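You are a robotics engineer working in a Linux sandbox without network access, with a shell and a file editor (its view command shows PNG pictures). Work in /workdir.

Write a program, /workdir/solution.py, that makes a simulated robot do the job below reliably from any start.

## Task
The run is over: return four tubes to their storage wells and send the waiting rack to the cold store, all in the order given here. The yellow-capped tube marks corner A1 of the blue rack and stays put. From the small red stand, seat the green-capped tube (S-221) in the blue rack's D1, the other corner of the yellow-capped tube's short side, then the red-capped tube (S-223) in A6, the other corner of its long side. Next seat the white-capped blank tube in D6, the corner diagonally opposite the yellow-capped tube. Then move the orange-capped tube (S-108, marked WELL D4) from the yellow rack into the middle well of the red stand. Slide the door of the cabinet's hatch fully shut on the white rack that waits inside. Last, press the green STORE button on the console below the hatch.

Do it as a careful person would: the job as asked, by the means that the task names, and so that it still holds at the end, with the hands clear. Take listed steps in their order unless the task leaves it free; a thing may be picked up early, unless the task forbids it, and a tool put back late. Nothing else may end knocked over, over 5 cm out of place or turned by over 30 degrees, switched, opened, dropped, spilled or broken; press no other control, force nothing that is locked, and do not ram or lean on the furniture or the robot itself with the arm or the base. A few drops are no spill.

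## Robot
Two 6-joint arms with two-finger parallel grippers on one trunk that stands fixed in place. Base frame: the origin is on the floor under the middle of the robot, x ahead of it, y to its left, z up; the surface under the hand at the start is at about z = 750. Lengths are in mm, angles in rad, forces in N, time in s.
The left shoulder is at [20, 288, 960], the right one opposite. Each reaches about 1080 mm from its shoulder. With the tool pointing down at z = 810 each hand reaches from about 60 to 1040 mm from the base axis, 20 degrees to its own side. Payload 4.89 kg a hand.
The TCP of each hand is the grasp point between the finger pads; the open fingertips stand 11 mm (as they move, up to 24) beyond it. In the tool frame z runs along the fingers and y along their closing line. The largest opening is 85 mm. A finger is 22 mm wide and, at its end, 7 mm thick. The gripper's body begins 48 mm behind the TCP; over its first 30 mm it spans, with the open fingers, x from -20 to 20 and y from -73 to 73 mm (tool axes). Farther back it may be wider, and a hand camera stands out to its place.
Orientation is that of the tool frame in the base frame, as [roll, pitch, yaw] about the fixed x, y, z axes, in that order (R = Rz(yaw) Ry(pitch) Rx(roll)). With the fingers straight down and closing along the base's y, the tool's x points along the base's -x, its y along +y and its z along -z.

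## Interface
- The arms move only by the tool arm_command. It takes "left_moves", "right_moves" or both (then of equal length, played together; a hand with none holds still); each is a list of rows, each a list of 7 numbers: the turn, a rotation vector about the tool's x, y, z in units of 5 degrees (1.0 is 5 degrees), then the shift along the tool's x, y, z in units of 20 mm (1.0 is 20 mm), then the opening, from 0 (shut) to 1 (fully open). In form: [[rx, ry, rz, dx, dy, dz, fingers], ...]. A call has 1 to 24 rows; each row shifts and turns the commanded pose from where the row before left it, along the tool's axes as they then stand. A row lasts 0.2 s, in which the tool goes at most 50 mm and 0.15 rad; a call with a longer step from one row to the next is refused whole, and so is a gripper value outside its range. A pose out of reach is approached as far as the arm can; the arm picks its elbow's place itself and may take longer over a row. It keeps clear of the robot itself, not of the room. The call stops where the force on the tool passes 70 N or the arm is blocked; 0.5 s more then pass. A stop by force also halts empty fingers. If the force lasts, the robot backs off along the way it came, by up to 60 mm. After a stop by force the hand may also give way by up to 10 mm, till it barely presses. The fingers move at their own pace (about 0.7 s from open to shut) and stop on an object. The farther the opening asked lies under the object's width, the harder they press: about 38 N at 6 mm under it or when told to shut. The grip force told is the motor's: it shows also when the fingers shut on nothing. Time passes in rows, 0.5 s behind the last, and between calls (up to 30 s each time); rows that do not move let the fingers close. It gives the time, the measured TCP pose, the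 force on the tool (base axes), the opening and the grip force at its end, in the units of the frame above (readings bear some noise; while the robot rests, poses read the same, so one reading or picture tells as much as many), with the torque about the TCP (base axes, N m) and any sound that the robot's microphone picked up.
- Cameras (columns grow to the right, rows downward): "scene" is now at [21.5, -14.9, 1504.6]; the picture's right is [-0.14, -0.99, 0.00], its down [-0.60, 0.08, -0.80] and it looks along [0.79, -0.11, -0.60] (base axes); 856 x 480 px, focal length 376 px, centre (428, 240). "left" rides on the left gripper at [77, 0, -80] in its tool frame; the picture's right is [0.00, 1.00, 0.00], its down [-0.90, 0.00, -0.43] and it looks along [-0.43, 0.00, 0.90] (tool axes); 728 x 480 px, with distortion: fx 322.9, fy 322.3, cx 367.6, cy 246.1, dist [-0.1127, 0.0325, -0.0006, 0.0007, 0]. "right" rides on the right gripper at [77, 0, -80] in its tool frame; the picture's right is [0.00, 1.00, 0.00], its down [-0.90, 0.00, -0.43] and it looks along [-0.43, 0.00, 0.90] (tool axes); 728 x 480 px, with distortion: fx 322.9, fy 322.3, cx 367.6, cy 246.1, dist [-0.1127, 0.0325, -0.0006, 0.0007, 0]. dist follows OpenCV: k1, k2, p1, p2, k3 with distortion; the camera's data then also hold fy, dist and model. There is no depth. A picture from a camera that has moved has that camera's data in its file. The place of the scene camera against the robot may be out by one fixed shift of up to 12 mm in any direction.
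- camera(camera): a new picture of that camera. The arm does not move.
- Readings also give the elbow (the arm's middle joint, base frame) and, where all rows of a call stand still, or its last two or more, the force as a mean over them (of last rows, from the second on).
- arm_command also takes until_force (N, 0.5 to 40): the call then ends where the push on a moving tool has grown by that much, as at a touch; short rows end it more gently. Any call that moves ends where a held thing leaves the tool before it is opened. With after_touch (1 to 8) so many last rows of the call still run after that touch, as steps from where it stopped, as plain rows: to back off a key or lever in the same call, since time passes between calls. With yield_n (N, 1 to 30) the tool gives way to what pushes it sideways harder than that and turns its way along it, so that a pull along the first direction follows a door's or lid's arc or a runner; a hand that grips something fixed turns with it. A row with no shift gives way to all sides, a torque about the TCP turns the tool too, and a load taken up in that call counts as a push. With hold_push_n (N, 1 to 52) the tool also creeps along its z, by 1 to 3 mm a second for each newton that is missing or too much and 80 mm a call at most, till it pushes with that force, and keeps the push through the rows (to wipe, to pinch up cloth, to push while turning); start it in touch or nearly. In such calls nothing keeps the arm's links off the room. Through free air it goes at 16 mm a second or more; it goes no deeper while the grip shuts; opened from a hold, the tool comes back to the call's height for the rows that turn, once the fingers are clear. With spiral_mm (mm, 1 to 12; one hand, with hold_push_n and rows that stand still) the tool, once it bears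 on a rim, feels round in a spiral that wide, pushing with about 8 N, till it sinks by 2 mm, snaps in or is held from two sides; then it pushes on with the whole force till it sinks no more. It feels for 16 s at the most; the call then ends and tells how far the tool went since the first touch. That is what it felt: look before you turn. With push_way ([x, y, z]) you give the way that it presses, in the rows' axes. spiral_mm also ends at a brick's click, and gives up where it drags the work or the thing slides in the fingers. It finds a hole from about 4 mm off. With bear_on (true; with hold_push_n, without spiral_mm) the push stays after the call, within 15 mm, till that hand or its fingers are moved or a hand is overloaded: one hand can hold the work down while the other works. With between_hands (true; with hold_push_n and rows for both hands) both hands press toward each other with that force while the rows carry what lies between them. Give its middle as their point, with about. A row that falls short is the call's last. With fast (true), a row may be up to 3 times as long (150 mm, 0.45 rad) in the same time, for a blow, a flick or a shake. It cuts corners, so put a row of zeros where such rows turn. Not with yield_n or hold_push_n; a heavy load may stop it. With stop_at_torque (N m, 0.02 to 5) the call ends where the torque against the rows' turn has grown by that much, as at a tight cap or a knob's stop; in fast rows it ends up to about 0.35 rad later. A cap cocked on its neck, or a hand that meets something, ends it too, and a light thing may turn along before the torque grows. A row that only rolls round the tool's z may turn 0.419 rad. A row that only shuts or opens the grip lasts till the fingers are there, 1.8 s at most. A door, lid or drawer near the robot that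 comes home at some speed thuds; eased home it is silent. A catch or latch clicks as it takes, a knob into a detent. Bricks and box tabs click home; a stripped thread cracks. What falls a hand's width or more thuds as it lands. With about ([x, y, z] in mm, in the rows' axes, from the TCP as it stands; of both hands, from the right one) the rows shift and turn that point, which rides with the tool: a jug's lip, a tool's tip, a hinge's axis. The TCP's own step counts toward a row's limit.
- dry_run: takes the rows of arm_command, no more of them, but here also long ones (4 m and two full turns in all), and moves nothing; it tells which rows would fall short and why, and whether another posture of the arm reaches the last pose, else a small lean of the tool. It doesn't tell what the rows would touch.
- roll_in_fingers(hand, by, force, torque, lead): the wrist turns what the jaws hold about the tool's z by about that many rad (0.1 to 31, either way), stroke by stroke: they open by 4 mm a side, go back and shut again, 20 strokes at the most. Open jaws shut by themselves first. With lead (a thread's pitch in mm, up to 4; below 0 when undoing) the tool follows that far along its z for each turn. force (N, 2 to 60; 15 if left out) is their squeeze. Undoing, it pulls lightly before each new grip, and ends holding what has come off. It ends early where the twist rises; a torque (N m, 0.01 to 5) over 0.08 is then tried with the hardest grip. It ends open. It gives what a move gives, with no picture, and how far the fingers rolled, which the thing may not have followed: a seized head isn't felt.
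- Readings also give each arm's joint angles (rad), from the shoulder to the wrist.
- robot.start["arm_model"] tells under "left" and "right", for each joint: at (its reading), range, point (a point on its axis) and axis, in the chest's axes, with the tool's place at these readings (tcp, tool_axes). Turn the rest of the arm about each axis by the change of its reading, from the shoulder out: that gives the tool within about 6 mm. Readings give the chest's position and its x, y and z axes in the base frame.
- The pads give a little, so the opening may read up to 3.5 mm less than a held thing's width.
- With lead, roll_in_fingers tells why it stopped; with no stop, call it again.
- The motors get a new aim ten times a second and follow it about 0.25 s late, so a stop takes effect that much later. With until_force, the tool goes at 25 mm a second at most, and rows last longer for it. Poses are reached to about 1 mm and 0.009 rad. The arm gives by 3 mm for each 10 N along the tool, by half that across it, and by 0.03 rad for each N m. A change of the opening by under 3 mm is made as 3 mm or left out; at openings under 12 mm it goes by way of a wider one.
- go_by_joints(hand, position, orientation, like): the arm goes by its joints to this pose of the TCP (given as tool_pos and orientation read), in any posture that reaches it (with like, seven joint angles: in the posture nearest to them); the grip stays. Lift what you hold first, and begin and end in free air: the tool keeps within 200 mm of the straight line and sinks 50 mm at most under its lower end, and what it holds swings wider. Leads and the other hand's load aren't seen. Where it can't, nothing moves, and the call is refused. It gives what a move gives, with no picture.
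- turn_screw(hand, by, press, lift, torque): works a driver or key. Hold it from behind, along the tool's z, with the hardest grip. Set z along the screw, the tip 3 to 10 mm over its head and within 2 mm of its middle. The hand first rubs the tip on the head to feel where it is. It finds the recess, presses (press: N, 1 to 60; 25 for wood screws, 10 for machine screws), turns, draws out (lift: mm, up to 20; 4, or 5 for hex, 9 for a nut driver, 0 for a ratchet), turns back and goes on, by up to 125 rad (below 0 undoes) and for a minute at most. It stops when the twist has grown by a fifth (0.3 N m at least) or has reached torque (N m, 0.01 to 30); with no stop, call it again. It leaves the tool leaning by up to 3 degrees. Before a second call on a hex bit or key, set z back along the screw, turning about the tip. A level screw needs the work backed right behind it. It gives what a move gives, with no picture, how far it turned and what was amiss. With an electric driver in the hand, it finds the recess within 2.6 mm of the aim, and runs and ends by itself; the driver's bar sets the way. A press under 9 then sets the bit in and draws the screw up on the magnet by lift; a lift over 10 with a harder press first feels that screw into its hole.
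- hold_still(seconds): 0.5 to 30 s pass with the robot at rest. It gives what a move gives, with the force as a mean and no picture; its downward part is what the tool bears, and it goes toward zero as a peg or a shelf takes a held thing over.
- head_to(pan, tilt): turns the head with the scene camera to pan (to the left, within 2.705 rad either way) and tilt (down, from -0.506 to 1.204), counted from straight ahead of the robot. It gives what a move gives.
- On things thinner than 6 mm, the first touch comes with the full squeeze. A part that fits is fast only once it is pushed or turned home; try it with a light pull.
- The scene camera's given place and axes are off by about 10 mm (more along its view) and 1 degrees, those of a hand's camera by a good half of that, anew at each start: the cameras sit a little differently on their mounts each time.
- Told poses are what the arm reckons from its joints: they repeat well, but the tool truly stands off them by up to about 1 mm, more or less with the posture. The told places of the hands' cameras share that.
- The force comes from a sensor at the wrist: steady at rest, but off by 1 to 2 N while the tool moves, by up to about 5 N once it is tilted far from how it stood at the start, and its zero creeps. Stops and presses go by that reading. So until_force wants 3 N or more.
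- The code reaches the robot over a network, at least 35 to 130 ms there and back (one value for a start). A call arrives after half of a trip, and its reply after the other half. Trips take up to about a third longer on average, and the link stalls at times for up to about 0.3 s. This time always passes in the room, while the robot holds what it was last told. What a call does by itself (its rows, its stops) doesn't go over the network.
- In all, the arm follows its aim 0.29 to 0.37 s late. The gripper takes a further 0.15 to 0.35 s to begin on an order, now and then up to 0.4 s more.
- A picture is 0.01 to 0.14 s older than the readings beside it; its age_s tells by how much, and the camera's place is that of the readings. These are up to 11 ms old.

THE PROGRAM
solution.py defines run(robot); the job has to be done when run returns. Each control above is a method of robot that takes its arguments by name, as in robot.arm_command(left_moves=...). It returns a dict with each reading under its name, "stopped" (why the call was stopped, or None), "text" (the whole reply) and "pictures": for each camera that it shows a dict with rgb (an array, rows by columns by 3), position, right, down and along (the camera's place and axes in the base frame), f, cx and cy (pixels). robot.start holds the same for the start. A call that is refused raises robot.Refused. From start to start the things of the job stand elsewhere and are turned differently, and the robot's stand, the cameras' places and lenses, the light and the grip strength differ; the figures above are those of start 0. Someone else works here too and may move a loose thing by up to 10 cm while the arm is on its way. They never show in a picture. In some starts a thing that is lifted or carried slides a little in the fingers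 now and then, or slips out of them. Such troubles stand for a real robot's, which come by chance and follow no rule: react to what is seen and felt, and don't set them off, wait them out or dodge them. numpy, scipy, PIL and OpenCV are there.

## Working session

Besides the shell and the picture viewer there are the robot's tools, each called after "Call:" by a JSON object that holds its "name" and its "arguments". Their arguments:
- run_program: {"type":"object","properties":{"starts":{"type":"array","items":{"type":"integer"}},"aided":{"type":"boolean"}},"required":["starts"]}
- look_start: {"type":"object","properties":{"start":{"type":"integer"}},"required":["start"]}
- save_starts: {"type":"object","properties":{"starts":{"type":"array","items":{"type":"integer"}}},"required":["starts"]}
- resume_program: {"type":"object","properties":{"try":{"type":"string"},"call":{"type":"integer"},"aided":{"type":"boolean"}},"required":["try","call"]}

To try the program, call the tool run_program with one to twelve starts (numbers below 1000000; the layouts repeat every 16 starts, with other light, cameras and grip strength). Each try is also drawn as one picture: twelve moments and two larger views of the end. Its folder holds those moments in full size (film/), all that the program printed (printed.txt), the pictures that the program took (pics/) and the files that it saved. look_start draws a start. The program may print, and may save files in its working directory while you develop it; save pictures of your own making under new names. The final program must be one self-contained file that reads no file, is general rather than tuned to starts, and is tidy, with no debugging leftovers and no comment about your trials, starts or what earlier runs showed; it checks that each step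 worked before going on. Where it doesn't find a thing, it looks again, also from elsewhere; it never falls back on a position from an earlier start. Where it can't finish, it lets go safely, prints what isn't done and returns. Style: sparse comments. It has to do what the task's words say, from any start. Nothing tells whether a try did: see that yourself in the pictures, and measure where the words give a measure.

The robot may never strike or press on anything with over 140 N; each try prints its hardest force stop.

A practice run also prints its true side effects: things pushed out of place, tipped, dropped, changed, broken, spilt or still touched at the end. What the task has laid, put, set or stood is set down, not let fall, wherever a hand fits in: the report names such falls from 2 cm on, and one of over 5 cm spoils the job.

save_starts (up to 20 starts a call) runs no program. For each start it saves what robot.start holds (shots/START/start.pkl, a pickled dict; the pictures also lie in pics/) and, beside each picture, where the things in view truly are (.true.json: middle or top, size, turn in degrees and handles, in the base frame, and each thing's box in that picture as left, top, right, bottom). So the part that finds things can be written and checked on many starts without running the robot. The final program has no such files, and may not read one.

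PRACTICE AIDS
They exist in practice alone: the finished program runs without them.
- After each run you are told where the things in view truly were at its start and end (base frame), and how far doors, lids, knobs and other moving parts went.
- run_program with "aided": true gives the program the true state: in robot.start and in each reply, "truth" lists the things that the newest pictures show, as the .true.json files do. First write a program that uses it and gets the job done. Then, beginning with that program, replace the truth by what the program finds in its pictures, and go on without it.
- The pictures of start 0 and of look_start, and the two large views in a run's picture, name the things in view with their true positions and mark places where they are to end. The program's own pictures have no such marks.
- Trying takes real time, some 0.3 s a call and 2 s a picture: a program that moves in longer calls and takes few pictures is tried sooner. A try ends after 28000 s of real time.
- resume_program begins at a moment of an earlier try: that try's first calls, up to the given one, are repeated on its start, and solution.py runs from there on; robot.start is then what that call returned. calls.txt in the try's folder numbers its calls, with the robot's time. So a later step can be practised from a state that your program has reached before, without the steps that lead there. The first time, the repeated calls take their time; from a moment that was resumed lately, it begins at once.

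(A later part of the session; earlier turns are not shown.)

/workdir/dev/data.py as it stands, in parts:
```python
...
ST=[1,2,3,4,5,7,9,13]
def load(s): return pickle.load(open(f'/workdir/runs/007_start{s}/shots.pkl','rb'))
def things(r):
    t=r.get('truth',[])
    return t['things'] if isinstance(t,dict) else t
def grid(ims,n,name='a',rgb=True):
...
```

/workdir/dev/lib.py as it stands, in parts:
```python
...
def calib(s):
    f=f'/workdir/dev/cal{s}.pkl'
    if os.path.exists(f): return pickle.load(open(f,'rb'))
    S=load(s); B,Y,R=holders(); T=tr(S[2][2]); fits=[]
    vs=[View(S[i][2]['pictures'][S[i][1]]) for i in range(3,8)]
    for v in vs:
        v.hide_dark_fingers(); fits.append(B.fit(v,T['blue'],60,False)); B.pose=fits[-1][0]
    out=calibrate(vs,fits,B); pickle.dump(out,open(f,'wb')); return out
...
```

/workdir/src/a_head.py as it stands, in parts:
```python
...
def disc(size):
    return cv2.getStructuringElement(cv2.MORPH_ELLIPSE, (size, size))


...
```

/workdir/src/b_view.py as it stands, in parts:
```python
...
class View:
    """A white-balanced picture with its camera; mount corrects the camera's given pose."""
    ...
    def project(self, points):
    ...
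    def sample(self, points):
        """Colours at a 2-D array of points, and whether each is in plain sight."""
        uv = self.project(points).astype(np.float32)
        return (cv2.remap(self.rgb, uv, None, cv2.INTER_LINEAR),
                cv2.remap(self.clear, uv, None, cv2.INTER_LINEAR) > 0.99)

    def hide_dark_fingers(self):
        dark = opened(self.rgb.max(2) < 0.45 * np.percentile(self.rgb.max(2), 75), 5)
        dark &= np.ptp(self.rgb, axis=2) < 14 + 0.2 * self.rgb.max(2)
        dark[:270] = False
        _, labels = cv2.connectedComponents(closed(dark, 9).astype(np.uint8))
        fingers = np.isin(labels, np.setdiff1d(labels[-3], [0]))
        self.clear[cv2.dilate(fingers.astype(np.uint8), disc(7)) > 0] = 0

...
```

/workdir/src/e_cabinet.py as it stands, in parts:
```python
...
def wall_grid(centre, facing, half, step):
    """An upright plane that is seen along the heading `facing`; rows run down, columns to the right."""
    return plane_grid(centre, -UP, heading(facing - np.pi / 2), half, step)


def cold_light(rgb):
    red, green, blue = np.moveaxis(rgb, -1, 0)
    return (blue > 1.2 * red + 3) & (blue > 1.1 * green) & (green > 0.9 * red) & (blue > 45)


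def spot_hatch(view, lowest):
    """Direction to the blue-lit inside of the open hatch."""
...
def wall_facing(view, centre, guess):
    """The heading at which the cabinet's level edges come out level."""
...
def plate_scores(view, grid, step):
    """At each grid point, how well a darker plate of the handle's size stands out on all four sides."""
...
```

```bash
cd /workdir && cat src/c_holder.py src/d_tube.py
```

```text
# ---------------------------------------------------------------- racks and stand

class Holder:
    """A block with wells. Its pose is x, y and the heading of its long side."""

    def __init__(self, name, colour, size, pitch, counts):
        self.name, self.colour = name, colour
        self.half, self.height = np.array(size[:2]) / 2, size[2]
        long, short = ((np.arange(n) - (n - 1) / 2) * pitch for n in counts)
        self.wells = np.array([(a, b) for a in long for b in short])
        self.pose = None
        self.bench = BENCH

        angles = np.arange(16) * np.pi / 8
        ring = np.column_stack([np.cos(angles), np.sin(angles)])
        points = [well + WELL_RADIUS * ring for well in self.wells]
        normals = [-ring] * len(self.wells)
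        for normal in np.array([(1, 0), (-1, 0), (0, 1), (0, -1)]):
            side = np.abs(normal[::-1])
            run = np.linspace(-1, 1, int(side @ self.half)) * (side @ self.half - 4)
            points.append(normal * self.half + run[:, None] * side)
            normals.append(np.tile(normal, (len(run), 1)))
        self.rim, self.rim_normals = np.vstack(points), np.vstack(normals)
        self.is_outline = np.arange(len(self.rim)) >= len(ring) * len(self.wells)

    @property
    def top(self):
        return self.bench + self.height

    @property
    def centre(self):
        return np.array([*self.pose[:2], self.top])

    def place(self, local, pose=None):
        x, y, angle = self.pose if pose is None else pose
        return np.array([x, y, self.top]) + np.asarray(local) @ [heading(angle), heading(angle + np.pi / 2)]

    def local(self, points, pose=None):
        x, y, angle = self.pose if pose is None else pose
        return (points - [x, y, 0]) @ np.column_stack([heading(angle), heading(angle + np.pi / 2)])

    def spot(self, view):
        """Rough middles of the patches that have this holder's colour and size."""
        grid = level_grid(np.array([600.0, 0.0, self.top]), 700, 3.0)
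        rgb, clear = view.sample(grid)
        mask = opened(closed(has_colour(rgb, self.colour) & clear, 7), 5)
        found = []
        for rows, columns in blobs(mask):
            points = grid[rows, columns]
            sides = np.sort(cv2.minAreaRect(points[:, :2].astype(np.float32))[1])[::-1]
            share = 9.0 * len(rows) / (4 * self.half.prod())
            if 0.5 < share < 3.2:
                found.append((np.abs(sides - 2 * self.half - 12).sum(), points.mean(0)))
        return [point for _, point in sorted(found, key=lambda f: f[0])]

    def match(self, view, near, reach):
        """The pose whose top face covers the holder's colour best."""
        step, radius = 1.5, np.linalg.norm(self.half) + 6
        grid = level_grid(np.array([*near[:2], self.top]), reach + radius, step)
        rgb, clear = view.sample(grid)
        tint = rgb @ np.float32(TINTS[self.colour])
        mine = has_colour(rgb, self.colour) & clear
        if mine.sum() * step ** 2 < 500:
            return None
        face = np.clip((tint / np.percentile(tint[mine], 75) - 0.5) / 0.3, 0, 1) * mine
        face, clear = face.astype(np.float32), clear.astype(np.float32)

        patch = level_grid(np.zeros(3), radius, step)
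        best = (-np.inf, None)
        for angle in np.radians(np.arange(0, 180, 3)):
            local = self.local(patch, (0, 0, angle))
            outside = (np.abs(local) - self.half).max(2)
            nearest = np.abs(np.abs(local)[..., None] - np.abs(self.wells).T).min(3)
            solid = (outside < 0) & (np.linalg.norm(nearest, axis=2) > WELL_RADIUS)
            weights = np.where(solid, 2.0, -1.0 * (outside < 6)).astype(np.float32)
            score = (cv2.matchTemplate(face, weights, cv2.TM_CCORR)
                     - 0.7 * cv2.matchTemplate(clear, solid.astype(np.float32), cv2.TM_CCORR))
            row, column = np.unravel_index(score.argmax(), score.shape)
            if score[row, column] > best[0]:
                point = grid[row + len(patch) // 2, column + len(patch) // 2]
                best = (score[row, column], np.array([*point[:2], angle]))
        return best[1]

    def rim_rays(self, view, pose, lift, reach):
        """Rays to the rim as it is seen near a pose, their rim indices, and how many were looked for."""
        points = self.place(self.rim, pose) + lift * UP
        normals = self.place(self.rim_normals, (0, 0, pose[2])) * [1, 1, 0]
        offsets, fall, clear = find_edges(view, points, normals, TINTS[self.colour], reach)
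        towards = view.position - points
        side_width = (towards * normals).sum(1) / towards[:, 2] * self.height
        usable = clear & ~(self.is_outline & (side_width > -0.5) & (side_width < 2 * reach + 1))
        strong = fall > max(3.0, 0.3 * np.percentile(fall * usable, 90))
        index = np.nonzero(usable & strong)[0]
        if len(index) < 30:
            return None
        return view.rays(view.project(points[index] + offsets[index, None] * normals[index])), index, usable.sum()

    def rim_errors(self, view, pose, lift, rays, index):
        seen = self.local(view.meet(rays, (self.top + lift) * UP), pose)
        return ((seen - self.rim[index]) * self.rim_normals[index]).sum(1)

    def fit(self, view, near, reach=110, calibrated=True):
        """The holder's pose in a view with the rim points it rests on, or None where it is not seen well."""
        pose = self.match(view, near, reach)
        if pose is None:
            return None
        x, stiffness = np.r_[pose, 0.0], 3.0 if calibrated else 0.01
        for search in (3.0, 3.0, 1.8, 1.8):
            rim = self.rim_rays(view, x[:3], x[3], search)
            if rim is None:
                return None
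            rays, index, sought = rim
            for _ in range(2):
                weights = 1 / np.sqrt(1 + (self.rim_errors(view, x[:3], x[3], rays, index) / (search / 3)) ** 2)
                x = least_squares(
                    lambda x: np.r_[self.rim_errors(view, x[:3], x[3], rays, index) * weights, stiffness * x[3]],
                    x, x_scale=[1, 1, 0.02, 3]).x
        errors = self.rim_errors(view, x[:3], x[3], rays, index)
        good = np.abs(errors) < 1.0
        normals = self.rim_normals[index[good]]
        spread = np.linalg.eigvalsh(normals.T @ normals)
        self.dbg = (good.sum(), sought, spread[0], np.sqrt(np.mean(errors[good] ** 2)), rays, index, errors, x[3])
        if good.sum() < 0.5 * sought or spread[0] < 6:
            return None
        if self.pose is not None:
            x[2] = self.pose[2] + wrap(x[2] - self.pose[2], np.pi)
        return x[:3], rays[good], index[good]


def calibrate(views, fits, holder):
    """The camera's mount, the bench height and the misfit, from several views of one holder."""
    spread = np.array([4, 4, 8, 0.01, 0.01, 0.01, 3])

    def errors(x):
        parts = []
        for view, (_, rays, index) in zip(views, fits):
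            view.set_mount(x[:6])
            parts.append(holder.rim_errors(view, x[7:], BENCH + x[6] - holder.bench, rays, index))
        return parts

    x = least_squares(lambda x: np.concatenate(errors(x) + [2 * x[:7] / spread]),
                      np.r_[np.zeros(7), fits[-1][0]], x_scale=np.r_[spread, 4, 4, 0.02]).x
    misfit = max(np.sqrt(np.mean(part ** 2)) for part in errors(x))
    return x[:6], BENCH + x[6], misfit, x[7:]


# ---------------------------------------------------------------- tubes

def cap_shares(view, holder, colour):
    """For each well, how much of a seated tube's cap top shows the colour (-1 out of sight)."""
    angles = np.arange(10) * np.pi / 5
    spots = np.array([radius * heading(angle) for radius in (1.5, 3.2, 4.6) for angle in angles])
    tops = holder.place(holder.wells) + (CAP_TOP - holder.height) * UP
    shifts = [np.zeros(3)] + [2.5 * heading(angle) for angle in angles]
    shares = []
    for shift in shifts:
        rgb, clear = view.sample(tops[:, None] + shift + spots)
        mine = has_colour(rgb, colour)
        if colour == holder.colour:
            face, shown = view.sample(holder.place(holder.rim - 2.5 * holder.rim_normals)[None])
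            tint = np.float32(TINTS[colour])
            mine &= rgb @ tint > 1.12 * np.median(face[shown] @ tint)
        shares.append(np.where(clear.mean(1) > 0.8, mine.mean(1), -1.0))
    return np.max(shares, 0)


# Arcs of a held tube: distance from the cap's top, radius, side (+1 faces the camera).
TUBE_ARCS = ((TUBE_LENGTH, TUBE_RADIUS, 1), (9.1, 6.6, 1), (0.0, 6.2, 1), (0.0, 6.6, -1))


def tube_arcs(holds, count):
    """Tool-frame points and normals of the arcs. A hold is the cap top's x, y, z, a lean and a side lean."""
    holds = np.atleast_2d(holds)[:, None]
    angles = np.linspace(-1.15, 1.15, count)[None, :, None]
    lean, side_lean = holds[..., 3], holds[..., 4]
    axis = np.stack([np.sin(lean), side_lean, np.cos(lean)], -1)
    front = np.stack([np.cos(lean), 0 * lean, -np.sin(lean)], -1)
    points, normals = [], []
    for along, radius, side in TUBE_ARCS:
        normals.append(side * np.cos(angles) * front + np.sin(angles) * np.array([0, 1, 0]))
        points.append(holds[..., :3] + along * axis + radius * normals[-1])
    return np.concatenate(points, 1), np.concatenate(normals, 1)


def tube_axis(hold):
    return unit([np.sin(hold[3]), hold[4], np.cos(hold[3])])


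def tube_foot(hold):
    return hold[:3] + TUBE_LENGTH * tube_axis(hold)


def fit_hold(view, position, axes, guess):
    """How a tube sits in the fingers, and the share of its foot's edge that fits."""
    def to_base(points):
        return points @ axes.T + position

    spread = np.array([1.5, 1.5, 3.5, 0.06, 0.01])
    shifts = np.meshgrid(np.arange(-8, 8.1, 0.8), 0, np.arange(-4, 17, 2.0), np.radians(np.arange(-26, 27, 1.0)), 0)
    shifts = np.column_stack([shift.ravel() for shift in shifts])
    best = (-np.inf, guess)
    for sideways in (-1.2, 0.0, 1.2):
        holds = guess + shifts + [0, sideways, 0, 0, 0]
        points, normals = tube_arcs(holds, 7)
        inside, outside = (view.sample(to_base(points + k * normals))[0] for k in (-0.8, 0.8))
        step = np.linalg.norm(inside - outside, axis=2)
        step[:, :7] = 1.7 * np.maximum(inside[:, :7].min(2) - outside[:, :7].min(2), 0)
        score = (step / (step + 30)).mean(1) - 0.012 * np.linalg.norm((holds - guess) / spread, axis=1)
        if score.max() > best[0]:
            best = (score.max(), holds[score.argmax()])

    hold, count = best[1], 15
    for reach in (1.6, 1.0):
        points, normals = (a[0] for a in tube_arcs(hold, count))
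        offsets, fall, _ = find_edges(view, to_base(points), normals @ axes.T, None, reach)
        rays = view.rays(view.project(to_base(points + offsets[:, None] * normals))) @ view.axes.T @ axes
        eye = (view.position - position) @ axes

        def errors(hold):
            points, normals = (a[0] for a in tube_arcs(hold, count))
            axis = tube_axis(hold)
            seen = eye + rays * ((points - eye) @ axis / (rays @ axis))[:, None]
            return ((seen - points) * normals).sum(1)

        for _ in range(2):
            weights = np.minimum(fall / 15, 1) / np.sqrt(1 + (errors(hold) / 0.6) ** 2)
            hold = least_squares(lambda h: np.r_[errors(h) * weights, 1.0 * (h - guess) / spread],
                                 hold, x_scale=spread).x
    return hold, np.mean((np.abs(errors(hold)) < 0.8)[:count] & (fall[:count] > 8))
```

```bash
cd /workdir && cat src/e_cabinet.py dev/lib.py dev/data.py dev/t5.py
```

```text
# ---------------------------------------------------------------- hatch and console

PLATE = (172.0, 31.0)
BAR_STANDOFF = 33.0
BUTTON_TOP = 52.0
BUTTON_RADIUS = 8.5
BUTTON_SPACING = 40.0


def wall_grid(centre, facing, half, step):
    """An upright plane that is seen along the heading `facing`; rows run down, columns to the right."""
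    return plane_grid(centre, -UP, heading(facing - np.pi / 2), half, step)


def cold_light(rgb):
    red, green, blue = np.moveaxis(rgb, -1, 0)
    return (blue > 1.2 * red + 3) & (blue > 1.1 * green) & (green > 0.9 * red) & (blue > 45)


def spot_hatch(view, lowest):
    """Direction to the blue-lit inside of the open hatch."""
    for rows, columns in blobs(opened(cold_light(view.rgb), 5)):
        ray = unit(view.axes @ view.rays([columns.mean(), rows.mean()])[0])
        if len(rows) > 120 and ray[2] > lowest:
            return ray
    return None


def wall_facing(view, centre, guess):
    """The heading at which the cabinet's level edges come out level."""
    def sharpness(angle):
        rgb, clear = view.sample(wall_grid(centre, angle, (260, 230), 1.5))
        clear = cv2.erode(clear.astype(np.uint8), disc(5))
        edges = np.diff(np.log(rgb.mean(2) + 20), axis=0) * clear[1:]
        return (np.clip(edges, -0.08, 0.08).sum(1) ** 2).sum()

    for step, count in ((0.04, 13), (0.005, 8)):
        guess = max(guess + step * np.arange(-count, count + 1), key=sharpness)
    return guess


def plate_scores(view, grid, step):
    """At each grid point, how well a darker plate of the handle's size stands out on all four sides."""
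    rgb, clear = view.sample(grid)
    level = np.log(rgb.mean(2) + 10)
    clear = cv2.erode(clear.astype(np.uint8), disc(5))
    tall, wide = (int(round(size / 2 / step)) for size in PLATE)
    sides = []
    for axis, reach, window in ((0, tall, (2 * wide - 1, 1)), (1, wide, (1, 2 * tall - 1))):
        slope = np.tanh(np.gradient(level, axis=axis) / (0.045 * step)) * clear
        slope = cv2.blur(slope.astype(np.float32), window)
        sides += [np.roll(slope, -reach, axis), -np.roll(slope, reach, axis)]
    score = np.mean(sides, 0) * 0.7 + np.min(sides, 0) * 0.3
    score[:tall] = score[-tall:] = score[:, :wide] = score[:, -wide:] = -1
    return score


def find_plate(views, centre, towards, facing, reach, depths):
    """Middle of the handle's plate; it is sought in the planes that lie `depths` along `towards` from centre."""
    best = (-np.inf, None)
    for step in (2.0, 1.0):
        best = (-np.inf, None)
        for depth in depths:
            grid = wall_grid(centre + depth * towards, facing, (PLATE[0] / 2 + reach, PLATE[1] / 2 + reach), step)
            score = np.mean([plate_scores(view, grid, step) for view in views], 0)
            index = np.unravel_index(score.argmax(), score.shape)
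            if score[index] > best[0]:
                best = (score[index], grid[index])
        centre, towards, reach, depths = best[1], heading(facing), 12, np.arange(-10, 10.1, 1.0)
    find_plate.dbg = best[0]
    return best[1] if best[0] > 0.4 else None


def open_area(view, plate, facing):
    """Area in mm2 of blue-lit inside that shows beside the handle."""
    rgb, clear = view.sample(wall_grid(plate + 70 * UP, facing, (140, 170), 2.0))
    return 4.0 * opened(cold_light(rgb) & clear, 2).sum()


def find_store_button(view, near, reach):
    """Middle of the top of the green button that has the blue one beside it."""
    grid = level_grid(near, reach, 1.0)
    rgb, clear = view.sample(grid)

    def buttons(colour):
        mask = opened(closed(has_colour(rgb, colour) & clear, 7), 7)
        return [grid[rows, columns].mean(0) for rows, columns in blobs(mask) if 110 < len(rows) < 560]

    pairs = [(abs(np.linalg.norm(green - blue) - BUTTON_SPACING), green)
             for green in buttons("green") for blue in buttons("blue")]
    error, green = min(pairs, key=lambda pair: pair[0], default=(np.inf, None))
    return green if error < 6 else None


import glob,sys
sys.path.insert(0,'/workdir/dev')
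from data import *
PIXEL=0.5
for f in sorted(glob.glob('/workdir/src/*.py')): exec(compile(open(f).read(),f,'exec'))
def holders():
    return Holder('blue','blue',(RL,RW,26),18,(6,4)),Holder('yellow','yellow',(RL,RW,26),18,(6,4)),Holder('stand','red',(88,36,24),28,(3,1))
RL,RW=125,83
def tr(r):
    T={t['name']:t for t in things(r)}
    d1,a6,d6=[np.array(T['blue rack well '+n]['top'][:2]) for n in('d-one','a-six','d-six')]
    return dict(blue=np.r_[(d1+a6)/2,np.radians(T['blue rack well d-one']['yaw'])],stand=np.r_[T['small tube stand centre well']['top'][:2],np.radians(T['small tube stand centre well']['yaw'])],yellow=np.r_[610,T['store button']['centre'][1]-205,-np.pi/2])
np.set_printoptions(precision=2,suppress=True,linewidth=170)
import os
def calib(s):
    f=f'/workdir/dev/cal{s}.pkl'
    if os.path.exists(f): return pickle.load(open(f,'rb'))
    S=load(s); B,Y,R=holders(); T=tr(S[2][2]); fits=[]
    vs=[View(S[i][2]['pictures'][S[i][1]]) for i in range(3,8)]
    for v in vs:
        v.hide_dark_fingers(); fits.append(B.fit(v,T['blue'],60,False)); B.pose=fits[-1][0]
    out=calibrate(vs,fits,B); pickle.dump(out,open(f,'wb')); return out
def zoom(v,pts,box,k=4,rgb=None,gain=1.):
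    x0,y0,x1,y1=box
    im=cv2.resize((v.rgb if rgb is None else rgb)[y0:y1,x0:x1]*gain,None,fx=k,fy=k,interpolation=cv2.INTER_CUBIC)
    if len(pts):
      for u in (v.project(pts)-[x0,y0]+0.5)*k-0.5: cv2.circle(im,(int(round(u[0])),int(round(u[1]))),1,(255,255,0),-1)
    return im
import pickle,cv2,numpy as np
ST=[1,2,3,4,5,7,9,13]
def load(s): return pickle.load(open(f'/workdir/runs/007_start{s}/shots.pkl','rb'))
def things(r):
    t=r.get('truth',[])
    return t['things'] if isinstance(t,dict) else t
def grid(ims,n,name='a',rgb=True):
    ims=[(np.dstack([i]*3) if i.ndim==2 else i) for i in ims]
    ims=[np.clip(i,0,255).astype(np.uint8) for i in ims]
    H=max(i.shape[0] for i in ims);W=max(i.shape[1] for i in ims)
    ims=[np.pad(i,((0,H-i.shape[0]),(0,W-i.shape[1]),(0,0))) for i in ims]
    ims+= [ims[0]*0]*(-len(ims)%n)
    g=np.vstack([np.hstack(ims[i:i+n]) for i in range(0,len(ims),n)])
    cv2.imwrite(f'/workdir/v/{name}.png',g[:,:,::-1] if rgb else g)
from lib import *
import time
for s in ST:
    S=load(s); m=calib(s)[0]; off=0 if s!=7 else -300
    def V(i):
        v=View(S[i][2]['pictures'][S[i][1]],m if S[i][1]!='scene' else np.zeros(6))
        if S[i][1]!='scene': v.hide_dark_fingers()
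        return v
    v=V(1); ray=spot_hatch(v,-0.45); p=v.position+ray*(1050-v.position[0])/ray[0]
    vs=[V(30),V(31)]; t=time.time()
    fs=[wall_facing(x,p-80*UP,np.arctan2(ray[1],ray[0])) for x in vs]
    f=np.mean(fs)
    pl=find_plate(vs,p-130*UP,ray*[1,1,0],f,170,np.arange(-200,200,8.)); sc=find_plate.dbg
    t=time.time()-t
    pl2=find_plate(vs+[V(32)],pl,heading(f),f,15,[0]); sc2=find_plate.dbg
    pl3=find_plate([V(34)],pl+[0,142,0],heading(f),f,100,[0]); sc3=find_plate.dbg
    o=[0,off,0]
    print(s,p-o,np.degrees(fs),pl-o,'%.2f'%sc,pl2-o,'%.2f'%sc2,pl3-o,'%.2f'%sc3,open_area(vs[0],pl,f),open_area(V(34),pl3,f),'%.1fs'%t)
    print('    ',[None if b is None else b-[818,335+off,802] for b in (find_store_button(V(i),np.array([800,200+off,802.]),300) for i in (0,2,35,36,37))])
```

```bash
cd /workdir && cat dev/base.py dev/e4.py
```

```text
import numpy as np, pickle, time
from scipy.spatial.transform import Rotation as Rot
def pose(r,h):
    return np.array(r[h+'_tool_pos'],float), Rot.from_euler('xyz',r[h+'_orientation']).as_matrix()
def down(yaw=0.,pitch=0.):
    return Rot.from_euler('z',yaw).as_matrix()@Rot.from_euler('y',-pitch).as_matrix()@np.diag([-1.,1,-1])
def rows_to(p,R,p1,R1,g,step=40,rstep=0.13):
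    w=Rot.from_matrix(R.T@R1).as_rotvec(); d=np.array(p1,float)-p
    n=int(max(1,np.ceil(np.linalg.norm(d)/step),np.ceil(np.linalg.norm(w)/rstep)))
    out=[]
    for i in range(n):
        Ri=R@Rot.from_rotvec(w*i/n).as_matrix()
        out.append([*map(float,np.degrees(w/n)/5),*map(float,Ri.T@d/n/20),float(g)])
    return out
class B:
    def __init__(s,robot):
        s.robot=robot; s.r=robot.start; s.g={'left':1.,'right':1.}; s.shots=[]
    def move(s,h,p1,R1=None,g=None,step=40,**k):
        p,R=pose(s.r,h)
        if R1 is None: R1=R
        if g is not None: s.g[h]=g
        rows=rows_to(p,R,p1,R1,s.g[h],step)
        for i in range(0,len(rows),24):
            s.r=s.robot.arm_command(**{h+'_moves':rows[i:i+24]},**k)
            if s.r['stopped']: print('STOP',s.r['stopped']); break
        p,R=pose(s.r,h)
        print(h,'t',s.r['time_s'],'err',np.round(p-p1,1),np.round(Rot.from_matrix(R1.T@R).as_rotvec(),4),'F',s.r[h+'_force'],'w',s.r[h+'_gripper_width'],s.r[h+'_finger_force'],list(s.r.get('pictures',{})))
        return s.r
    def shot(s,c,name=''):
        r=s.robot.camera(camera=c); s.shots.append((name,c,r)); return r
    def save(s):
        pickle.dump(s.shots,open('shots.pkl','wb'))
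import sys
def things(r):
    t=r.get('truth',[])
    return t['things'] if isinstance(t,dict) else t
def run(robot):
    sys.stdout,old=open('log.txt','w'),sys.stdout
    b=B(robot)
    try: go(robot,b)
    finally:
        b.save(); sys.stdout.close(); sys.stdout=old
def go(robot,b):
    T={}
    def upd(r):
        for t in things(r): T[t['name']]=t
    upd(robot.start)
    W=lambda n:np.array(T[n]['top'][:2])
    off=T['store button']['centre'][1]-335
    h='left' if off>-100 else 'right'
    b.move('right',[280,-330,1350],down()); b.move('left',[280,330,1350],down())
    b.r=robot.head_to(pan=0,tilt=0.85); b.shot('scene','bench')
    b.r=robot.head_to(pan=0,tilt=0.25); b.shot('scene','hatch')
    def shot(n):
        r=b.shot(h,n); r['tool']=pose(b.r,h); r['width']=b.r[h+'_gripper_width']; upd(r)
        print('  ',n,W('blue rack well d-one'),W('small tube stand centre well'),[(t['name'][:6],t['centre'],t['tilt']) for t in things(r) if t['name'].endswith(('tube','cap')) and t['centre'][0]<1000 and (t['tilt']>1 or t['centre'][2] not in (775,797))])
        return r
    def look(c,yaw,z=885,back=40,pitch=0.,g=None):
        R=down(yaw,pitch); b.move(h,np.r_[c,z]-back*down(yaw)[:,0],R,g=g)
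    def grip(g):
        b.g[h]=g; b.r=robot.arm_command(**{h+'_moves':[[0,0,0,0,0,0,g]]}); print('grip',b.r['time_s'],b.r[h+'_gripper_width'],b.r[h+'_finger_force'],b.r[h+'_force'],b.r[h+'_tool_pos'])
    blue=lambda:(W('blue rack well d-one')+W('blue rack well a-six'))/2
    stand=lambda:W('small tube stand centre well')
    b.move(h,[600,70+off,1080],down()); shot('over')
    Y=np.pi/2 if h=='left' else -np.pi/2
    look(blue(),-Y,900,g=1.); shot('cal')
    look(blue(),0,900); shot('cal')
    look(blue(),0,900,back=-20,pitch=0.35); shot('cal')
    look(blue(),Y,900,back=90,pitch=-0.35); shot('cal')
    look(blue(),Y,885); shot('cal')
    R=down(Y)
    yel=np.array([583,175+off])
    def src(i):
        if i==3: return yel
        a=np.radians(T['small tube stand centre well']['yaw'])
        return stand()+[-28,28,0][i]*np.array([np.cos(a),np.sin(a)])
    for i,dn in enumerate(['blue rack well d-one','blue rack well a-six','blue rack well d-six','small tube stand centre well']):
        look(stand() if i<3 else yel+[27,-45],Y,g=0.35); r=shot('look')
        if i==3:
            c=[t['centre'] for t in things(r) if t['name']=='sample tube' and t['centre'][0]<1000]
            if c: yel=np.array(min(c,key=lambda p:np.hypot(*(p[:2]-yel)))[:2])
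        b.move(h,[*src(i),838],R); shot('hover')
        b.move(h,[*src(i),838],R)
        b.move(h,[*src(i),806],R,until_force=5)
        grip(0.)
        b.move(h,[*src(i),870],R); shot('lifted')
        look(blue() if i<3 else stand(),Y); shot('target')
        b.move(h,[*W(dn),870],R)
        b.move(h,[*W(dn),842],R); shot('aim')
        b.move(h,[*W(dn),842],R)
        b.move(h,[*W(dn),801],R,until_force=4)
        grip(0.35)
        b.move(h,[*W(dn),880],R)
    look(stand(),Y); shot('after')
    look(blue(),Y); shot('after')
    b.move(h,[650,150+off,1100],down())
    H=down(0,np.pi/2)
    b.move(h,[760,230+off,1280],H,g=1.); shot('door')
    b.move(h,[760,60+off,1280],H,g=1.); shot('door')
    b.move(h,[900,160+off,1280],H,g=1.); shot('door')
    b.move(h,[930,89+off,1240],H,g=0.6); shot('door')
    b.move(h,[1012,89+off,1240],H,until_force=8)
    grip(0.)
    b.move(h,[1012,245+off,1240],H,until_force=15,yield_n=6)
    grip(0.4); p,_=pose(b.r,h)
    b.move(h,p-[100,0,0],H,g=0.4)
    b.move(h,[800,160+off,1280],H,g=1.); shot('shut')
    b.move(h,[700,250+off,1100],down())
    b.move(h,[818,335+off,900],down(),g=1.); shot('console')
    b.move(h,[818,335+off,840],down(),g=0.); shot('console')
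    b.move(h,[818,335+off,818],down(),until_force=8); print(b.r.get('heard'))
    b.move(h,[818,335+off,900],down(),g=1.); shot('console')
```

```bash
cd /workdir && cat dev/t6.py; cat > dev/t7.py <<'E'
from lib import *
S=load(1)
ims=[S[i][2]['pictures'][S[i][1]]['rgb'] for i in (1,30,31,32,33,34)]
grid(ims,2)
print([ (t['name'],{k:v for k,v in t.items() if k!='name'}) for t in things(S[32][2])])
E
cd dev && python t7.py
```

```text
from lib import *
import lib
for s in (1,2,4,7):
  S=load(s); m=calib(s)[0]; off=0 if s!=7 else -300
  vs=[View(S[i][2]['pictures'][S[i][1]],m) for i in (30,31,32)]
  for v in vs: v.hide_dark_fingers()
  best=[]
  for L in (174,176,178,180,182):
   for W in (30,32,34):
    lib.PLATE=(L,W)
    for x in range(1056,1072,2):
      g=wall_grid(np.array([x,89+off,1238.]),0,(105,30),1); sc=np.mean([plate_scores(v,g,1) for v in vs],0); k=np.unravel_index(sc.argmax(),sc.shape); best.append((round(float(sc.max()),2),L,W,tuple(g[k].tolist())))
  print(sorted(best)[-3:])
ims=[]
for a in (-0.08,0,0.08):
    rgb,clear=vs[1].sample(wall_grid(np.array([1050,150+off,1290.]),a,(260,230),1.5))
    clear = cv2.erode(clear.astype(np.uint8), disc(5))
    e=np.diff(np.log(rgb.mean(2) + 20), axis=0) * clear[1:]
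    ims.append(128+np.clip(e,-.08,.08)*1500)
grid(ims,3)
[('sample tube', {'centre': [535.0, 9.0, 775.0], 'size': [12.0, 12.0, 44.0], 'yaw': -90.0, 'tilt': 0, 'foot_top_z': [753.0, 797.0]}), ('blue rack well d-one', {'top': [534.0, 9.0, 753.0], 'size': [15.0, 15.0], 'yaw': -99.0}), ('sample tube', {'centre': [572.0, -89.0, 775.0], 'size': [12.0, 12.0, 44.0], 'yaw': -90.0, 'tilt': 0, 'foot_top_z': [753.0, 797.0]}), ('blue rack well a-six', {'top': [572.0, -89.0, 753.0], 'size': [15.0, 15.0], 'yaw': -99.0}), ('blank tube', {'centre': [519.0, -79.0, 775.0], 'size': [12.0, 12.0, 44.0], 'yaw': -90.0, 'tilt': 0, 'foot_top_z': [753.0, 797.0]}), ('blue rack well d-six', {'top': [519.0, -80.0, 753.0], 'size': [15.0, 15.0], 'yaw': -99.0}), ('sample tube', {'centre': [470.0, 190.0, 775.0], 'size': [12.0, 12.0, 44.0], 'yaw': -90.0, 'tilt': 0, 'foot_top_z': [753.0, 797.0]}), ('small tube stand centre well', {'top': [470.0, 190.0, 753.0], 'size': [15.0, 15.0], 'yaw': -90.0}), ('hatch sliding door', {'centre': [1067.0, -21.0, 1283.0], 'handles': [[1021.0, 89.0, 1240.0]], 'moves': 'slides', 'axis': [0.0, -1.0, 0.0], 'now': 142.0, 'shut_open': [0.0, 232.0]}), ('store button', {'centre': [818.0, 335.0, 799.0], 'handles': [[818.0, 335.0, 802.0]], 'moves': 'slides', 'axis': [0.0, 0.0, -1.0], 'now': -0.0, 'shut_open': [0.0, 3.0]}), ('tube cap', {'centre': [1127.0, 128.0, 1184.0], 'size': [14.0, 14.0, 10.0], 'yaw': -76.0, 'tilt': 0, 'foot_top_z': [1179.0, 1189.0]}), ('sample tube', {'centre': [1127.0, 128.0, 1162.0], 'size': [12.0, 12.0, 44.0], 'yaw': -76.0, 'tilt': 0, 'foot_top_z': [1140.0, 1184.0]}), ('sample tube', {'centre': [1138.0, 226.0, 1176.0], 'size': [12.0, 12.0, 44.0], 'yaw': -105.0, 'tilt': 34, 'foot_top_z': [1154.0, 1199.0]}), ('tube cap', {'centre': [1147.0, 234.0, 1195.0], 'size':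 [14.0, 14.0, 10.0], 'yaw': -105.0, 'tilt': 34, 'foot_top_z': [1185.0, 1205.0]}), ('tube cap', {'centre': [1167.0, 199.0, 1184.0], 'size': [14.0, 14.0, 10.0], 'yaw': -107.0, 'tilt': 0, 'foot_top_z': [1179.0, 1189.0]}), ('tube rack', {'centre': [1156.0, 173.0, 1150.0], 'size': [128.0, 86.0, 26.0], 'yaw': -92.0, 'tilt': 0, 'foot_top_z': [1137.0, 1163.0]})]
```

View /workdir/v/a.png

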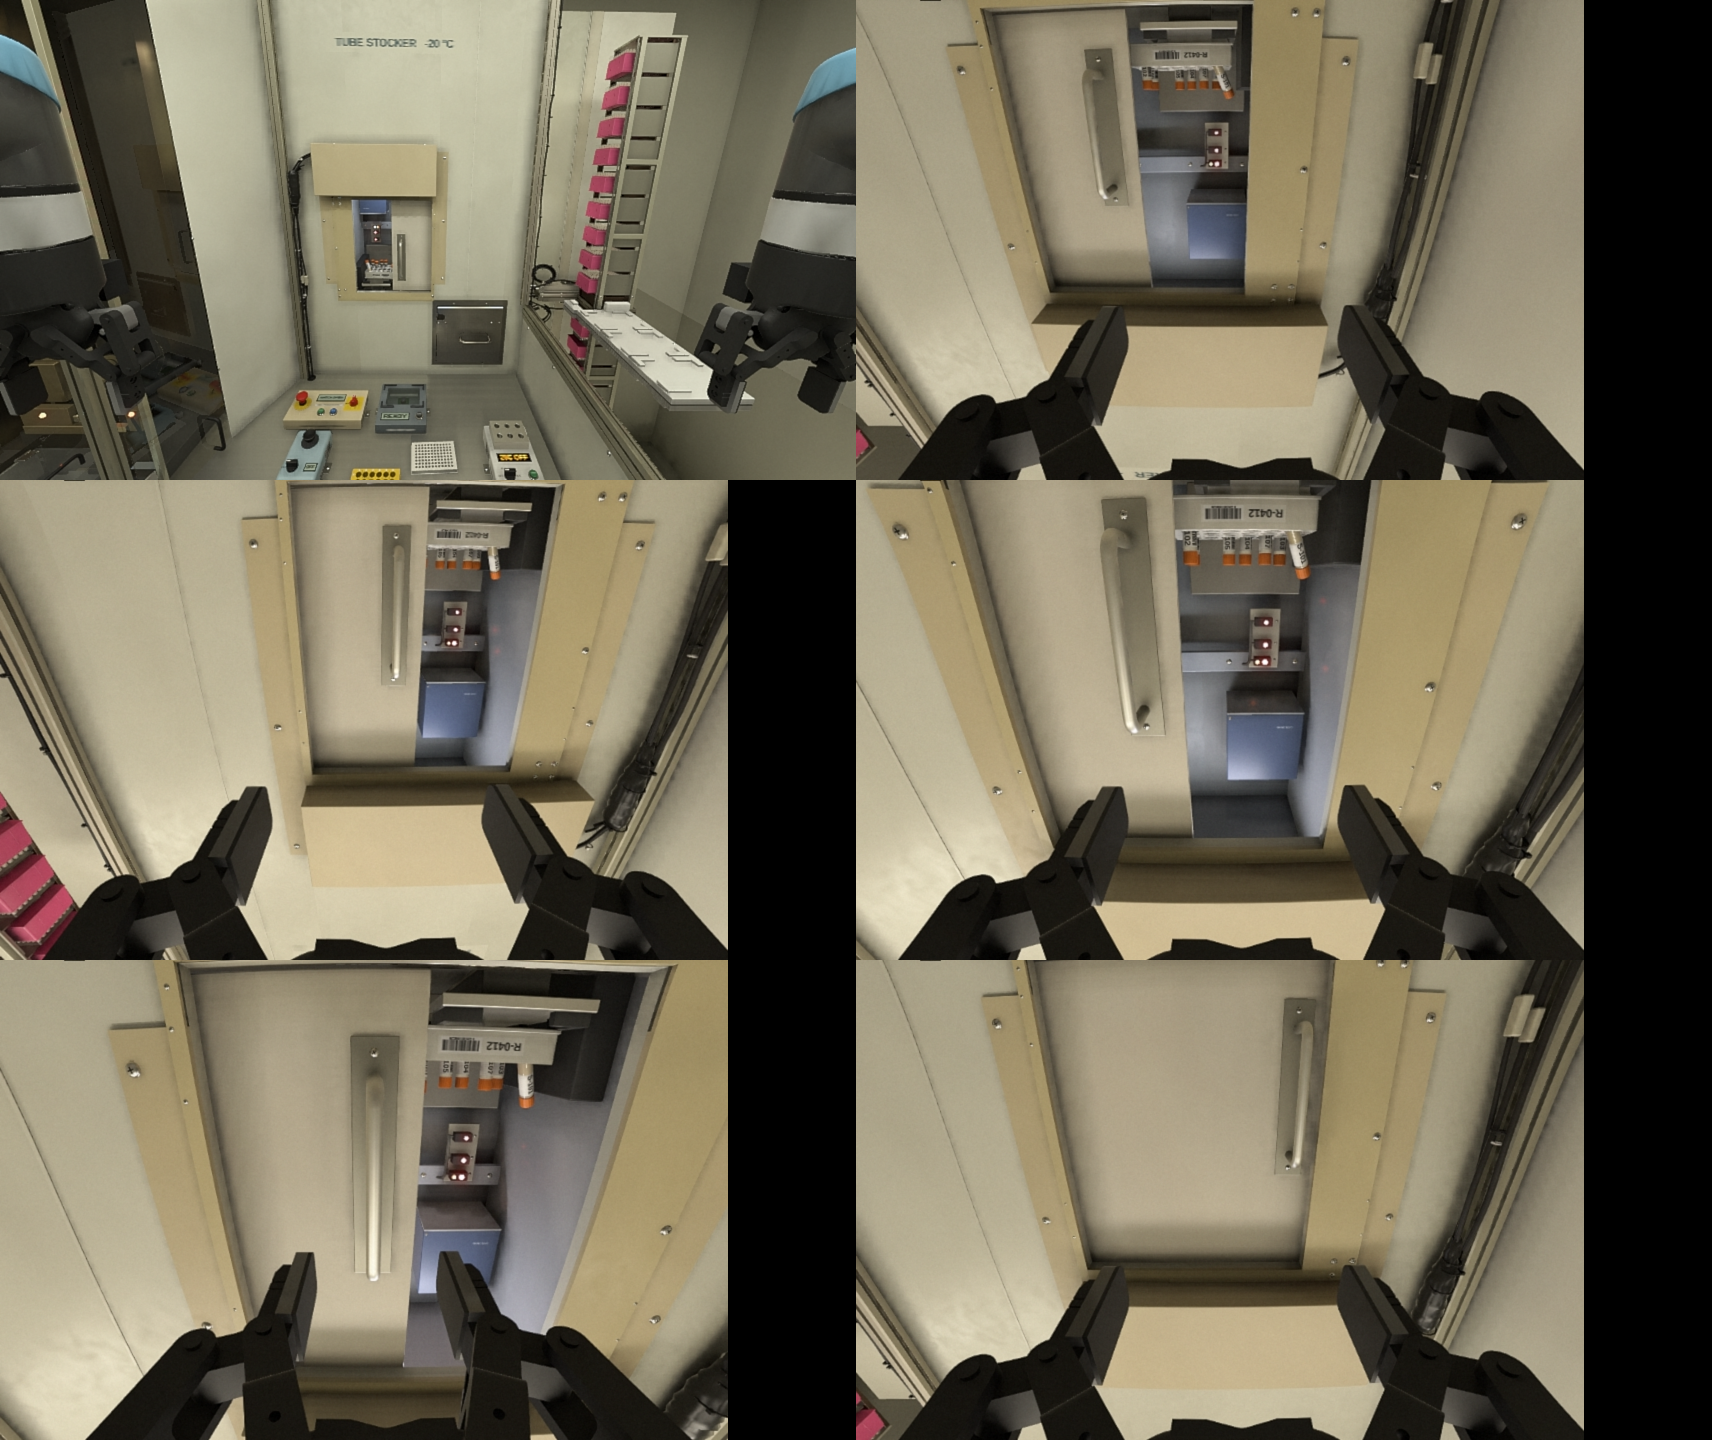

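```bash
cd /workdir/dev && cat > t6.py <<'E'
from lib import *
import lib
for s in (1,2,4,7):
  S=load(s); m=calib(s)[0]; off=0 if s!=7 else -300
  vs=[View(S[i][2]['pictures'][S[i][1]],m) for i in (30,31,32)]
  best=[]
  for L in (180,182,184,186,188):
   for W in (30,32,34):
    lib.PLATE=(L,W)
    for x in range(1060,1076,2):
      g=wall_grid(np.array([x,89+off,1238.]),0,(105,30),1); sc=np.mean([plate_scores(v,g,1) for v in vs],0); k=np.unravel_index(sc.argmax(),sc.shape); best.append((round(float(sc.max()),2),L,W,tuple(g[k].tolist())))
  print(sorted(best)[-3:])
def facing(views, centre, guess, half):
    def sharpness(angle):
        t=0
        for view in views:
            rgb, clear = view.sample(wall_grid(centre, angle, half, 1.5))
            clear = cv2.erode(clear.astype(np.uint8), disc(5))
            edges = np.diff(np.log(rgb.mean(2) + 20), axis=0) * clear[1:]
            t+=(np.clip(edges, -0.08, 0.08).sum(1) ** 4).sum()
        return t
    for step, count in ((0.04, 13), (0.005, 8)):
        guess = max(guess + step * np.arange(-count, count + 1), key=sharpness)
    return guess
for s in ST:
  S=load(s); m=calib(s)[0]; off=0 if s!=7 else -300
  vs=[View(S[i][2]['pictures'][S[i][1]],m) for i in (30,31,32)]
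  for v in vs: v.clear[420:]=0
  c=np.array([1067,150+off,1330.])
  h=View(S[1][2]['pictures']['scene'])
  print(s,np.degrees([facing([v],c,0.1,(300,230)) for v in vs]),np.degrees(facing(vs[:2],c,0.1,(300,230))),np.degrees(facing([h],c-150*UP,0.1,(480,300))))
E
python t6.py
```

```text
[(0.66, 184, 30, (1070.0, 89.0, 1237.0)), (0.67, 182, 32, (1068.0, 89.0, 1237.0)), (0.67, 184, 32, (1070.0, 89.0, 1237.0))]
[(0.57, 182, 32, (1066.0, 88.0, 1239.0)), (0.57, 182, 32, (1068.0, 88.0, 1239.0)), (0.57, 184, 32, (1068.0, 88.0, 1239.0))]
[(0.64, 182, 32, (1068.0, 90.0, 1241.0)), (0.64, 184, 30, (1070.0, 90.0, 1241.0)), (0.64, 184, 32, (1070.0, 90.0, 1241.0))]
[(0.65, 182, 30, (1066.0, -210.0, 1237.0)), (0.65, 182, 32, (1064.0, -210.0, 1237.0)), (0.65, 182, 32, (1066.0, -210.0, 1237.0))]
1 [-0.29 -0.29 -0.29] -0.28647889756541106 -7.448451336700701
2 [-0.29  0.    0.29] 5.963540027744094e-16 5.963540027744094e-16
3 [0. 0. 0.] 5.963540027744094e-16 13.464508185574347
4 [-0.29 -0.29  0.  ] -0.28647889756541106 -8.307888029396937
5 [-0.29 -0.29  0.  ] -0.28647889756541106 -14.32394487827058
7 [1.15 1.15 0.86] 1.1459155902616467 0.859436692696235
9 [-0.29 -0.29  0.  ] -0.28647889756541106 -12.891550390443523
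13 [0. 0. 0.] 5.963540027744094e-16 5.963540027744094e-16
```

```bash
cd /workdir && python - <<'E'
import re
s=open('src/e_cabinet.py').read()
s=s.replace("PLATE = (172.0, 31.0)\nBAR_STANDOFF = 33.0","PLATE = (183.0, 31.0)\nBAR_STANDOFF = 48.0")
s=s.replace("(260, 230), 1.5","(300, 230), 1.5").replace(".sum(1) ** 2).sum()",".sum(1) ** 4).sum()")
open('src/e_cabinet.py','w').write(s)
s=open('dev/t5.py').read()
s=s.replace("if S[i][1]!='scene': v.hide_dark_fingers()","if S[i][1]!='scene':\n            if 30<=i<=34: v.clear[420:]=0\n            else: v.hide_dark_fingers()")
s=s.replace("wall_facing(x,p-80*UP","wall_facing(x,p-40*UP")
open('dev/t5.py','w').write(s)
E
cd dev && python t5.py
```

```text
Traceback (most recent call last):
  File "/workdir/dev/t5.py", line 17, in <module>
    pl2=find_plate(vs+[V(32)],pl,heading(f),f,15,[0]); sc2=find_plate.dbg
  File "/workdir/src/e_cabinet.py", line 64, in find_plate
    grid = wall_grid(centre + depth * towards, facing, (PLATE[0] / 2 + reach, PLATE[1] / 2 + reach), step)
                     ~~~~~~~^~~~~~~~~~~~~~~~~
TypeError: unsupported operand type(s) for +: 'NoneType' and 'float'
```

```bash
cd /workdir/dev && cat > t7.py <<'E'
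from lib import *
for s in (1,2,7):
    S=load(s); m=calib(s)[0]; off=0 if s!=7 else -300
    v=View(S[1][2]['pictures']['scene']); ray=spot_hatch(v,-0.45); p=v.position+ray*(1050-v.position[0])/ray[0]
    vs=[View(S[i][2]['pictures'][S[i][1]],m) for i in (30,31)]
    for v in vs: v.clear[420:]=0
    print(p,ray)
    for step in (3.,2.,1.5):
      out=[]
      for d in range(1050,1090,5):
        g=wall_grid(np.array([d,p[1],p[2]-130]),0,(PLATE[0]/2+170,PLATE[1]/2+170),step)
        sc=np.mean([plate_scores(v,g,step) for v in vs],0); k=np.unravel_index(sc.argmax(),sc.shape); out.append((round(float(sc.max()),2),g[k].round().astype(int).tolist()))
      print(step,out)
E
python t7.py
```

```text
[ 1050.   -1287.88  1824.37] [ 0.61 -0.77  0.16]
3.0 [(0.0, [1050, -1120, 1865]), (0.0, [1055, -1120, 1865]), (0.0, [1060, -1120, 1865]), (0.0, [1065, -1120, 1865]), (0.0, [1070, -1120, 1865]), (0.0, [1075, -1120, 1865]), (0.0, [1080, -1120, 1865]), (0.0, [1085, -1120, 1865])]
2.0 [(0.0, [1050, -1120, 1862]), (0.0, [1055, -1120, 1862]), (0.0, [1060, -1120, 1862]), (0.0, [1065, -1120, 1862]), (0.0, [1070, -1120, 1862]), (0.0, [1075, -1120, 1862]), (0.0, [1080, -1120, 1862]), (0.0, [1085, -1120, 1862])]
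1.5 [(0.0, [1050, -1118, 1864]), (0.0, [1055, -1118, 1864]), (0.0, [1060, -1118, 1864]), (0.0, [1065, -1118, 1864]), (0.0, [1070, -1118, 1864]), (0.0, [1075, -1118, 1864]), (0.0, [1080, -1118, 1864]), (0.0, [1085, -1118, 1864])]
[1050.    205.96 1389.05] [ 0.97  0.2  -0.15]
3.0 [(0.43, [1050, 92, 1238]), (0.55, [1055, 89, 1238]), (0.61, [1060, 89, 1238]), (0.56, [1065, 89, 1238]), (0.42, [1070, 89, 1241]), (0.38, [1075, 86, 1235]), (0.35, [1080, 191, 1241]), (0.39, [1085, 203, 1379])]
2.0 [(0.39, [1050, 144, 1229]), (0.44, [1055, 90, 1241]), (0.56, [1060, 88, 1237]), (0.65, [1065, 88, 1239]), (0.66, [1070, 88, 1239]), (0.48, [1075, 88, 1239]), (0.34, [1080, 190, 1231]), (0.37, [1085, 192, 1239])]
1.5 [(0.41, [1050, 93, 1241]), (0.43, [1055, 89, 1241]), (0.6, [1060, 89, 1238]), (0.71, [1065, 87, 1238]), (0.63, [1070, 87, 1240]), (0.43, [1075, 89, 1240]), (0.37, [1080, 191, 1240]), (0.4, [1085, 192, 1238])]
[1050.   1116.36 1848.7 ] [0.66 0.73 0.19]
3.0 [(0.0, [1050, 1284, 1890]), (0.0, [1055, 1284, 1890]), (0.0, [1060, 1284, 1890]), (0.0, [1065, 1284, 1890]), (0.0, [1070, 1284, 1890]), (0.0, [1075, 1284, 1890]), (0.0, [1080, 1284, 1890]), (0.0, [1085, 1284, 1890])]
2.0 [(0.0, [1050, 1284, 1887]), (0.0, [1055, 1284, 1887]), (0.0, [1060, 1284, 1887]), (0.0, [1065, 1284, 1887]), (0.0, [1070, 1284, 1887]), (0.0, [1075, 1284, 1887]), (0.0, [1080, 1284, 1887]), (0.0, [1085, 1284, 1887])]
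1.5 [(0.0, [1050, 1286, 1888]), (0.0, [1055, 1286, 1888]), (0.0, [1060, 1286, 1888]), (0.0, [1065, 1286, 1888]), (0.0, [1070, 1286, 1888]), (0.0, [1075, 1286, 1888]), (0.0, [1080, 1286, 1888]), (0.0, [1085, 1286, 1888])]
```

```bash
cd /workdir/dev && cat > t7.py <<'E'
from lib import *
ims=[]
for s in ST:
    S=load(s)
    v=View(S[1][2]['pictures']['scene'])
    hsv=cv2.cvtColor(v.rgb,cv2.COLOR_RGB2HSV)
    off=0 if s!=7 else -300
    pts=np.array([[1030,100+off,1600],[1055,300+off,1300],[1200,180+off,1420],[1075,400+off,1700],[1067,0+off,1300.]])
    uv=v.project(pts).round().astype(int)
    print(s,[hsv[b,a].round(2).tolist() for a,b in uv])
    m=cold_light(v.rgb); im=v.rgb.copy(); im[m]=[255,0,255]
    ims.append(cv2.resize(im,None,fx=.6,fy=.6))
grid(ims,3)
E
python t7.py
```

```text
1 [[40.150001525878906, 0.12999999523162842, 172.1199951171875], [43.86000061035156, 0.20000000298023224, 152.9499969482422], [227.0, 0.4000000059604645, 132.7899932861328], [216.16000366210938, 0.019999999552965164, 181.11000061035156], [353.5899963378906, 0.009999999776482582, 138.83999633789062]]
2 [[40.470001220703125, 0.14000000059604645, 163.36000061035156], [43.40999984741211, 0.20000000298023224, 144.94000244140625], [227.1999969482422, 0.4000000059604645, 132.92999267578125], [233.22000122070312, 0.019999999552965164, 171.9199981689453], [14.529999732971191, 0.029999999329447746, 131.58999633789062]]
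3 [[35.88999938964844, 0.12999999523162842, 172.2899932861328], [43.400001525878906, 0.20000000298023224, 152.61000061035156], [226.74000549316406, 0.46000000834465027, 151.82000732421875], [192.86000061035156, 0.019999999552965164, 175.6300048828125], [309.989990234375, 0.009999999776482582, 153.5800018310547]]
4 [[36.68000030517578, 0.12999999523162842, 185.47999572753906], [46.70000076293945, 0.20999999344348907, 164.22000122070312], [225.75, 0.46000000834465027, 154.14999389648438], [218.07000732421875, 0.029999999329447746, 195.22999572753906], [315.55999755859375, 0.009999999776482582, 163.55999755859375]]
5 [[38.5, 0.12999999523162842, 175.32000732421875], [44.66999816894531, 0.1899999976158142, 157.2100067138672], [227.22999572753906, 0.4699999988079071, 153.3000030517578], [217.77999877929688, 0.019999999552965164, 180.8699951171875], [349.04998779296875, 0.009999999776482582, 150.0]]
7 [[39.08000183105469, 0.12999999523162842, 150.88999938964844], [43.18000030517578, 0.20000000298023224, 136.64999389648438], [226.24000549316406, 0.4699999988079071, 134.2100067138672], [223.91000366210938, 0.029999999329447746, 156.72999572753906], [278.6099853515625, 0.019999999552965164, 137.4199981689453]]
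9 [[38.95000076293945, 0.14000000059604645, 171.92999267578125], [43.58000183105469, 0.20000000298023224, 148.6699981689453], [224.9199981689453, 0.3100000023841858, 58.29999923706055], [226.75, 0.019999999552965164, 171.99000549316406], [278.8699951171875, 0.019999999552965164, 159.2899932861328]]
13 [[40.41999816894531, 0.14000000059604645, 164.10000610351562], [40.779998779296875, 0.20000000298023224, 143.05999755859375], [226.2100067138672, 0.46000000834465027, 134.58999633789062], [211.02999877929688, 0.029999999329447746, 169.24000549316406], [277.45001220703125, 0.029999999329447746, 155.35000610351562]]
```

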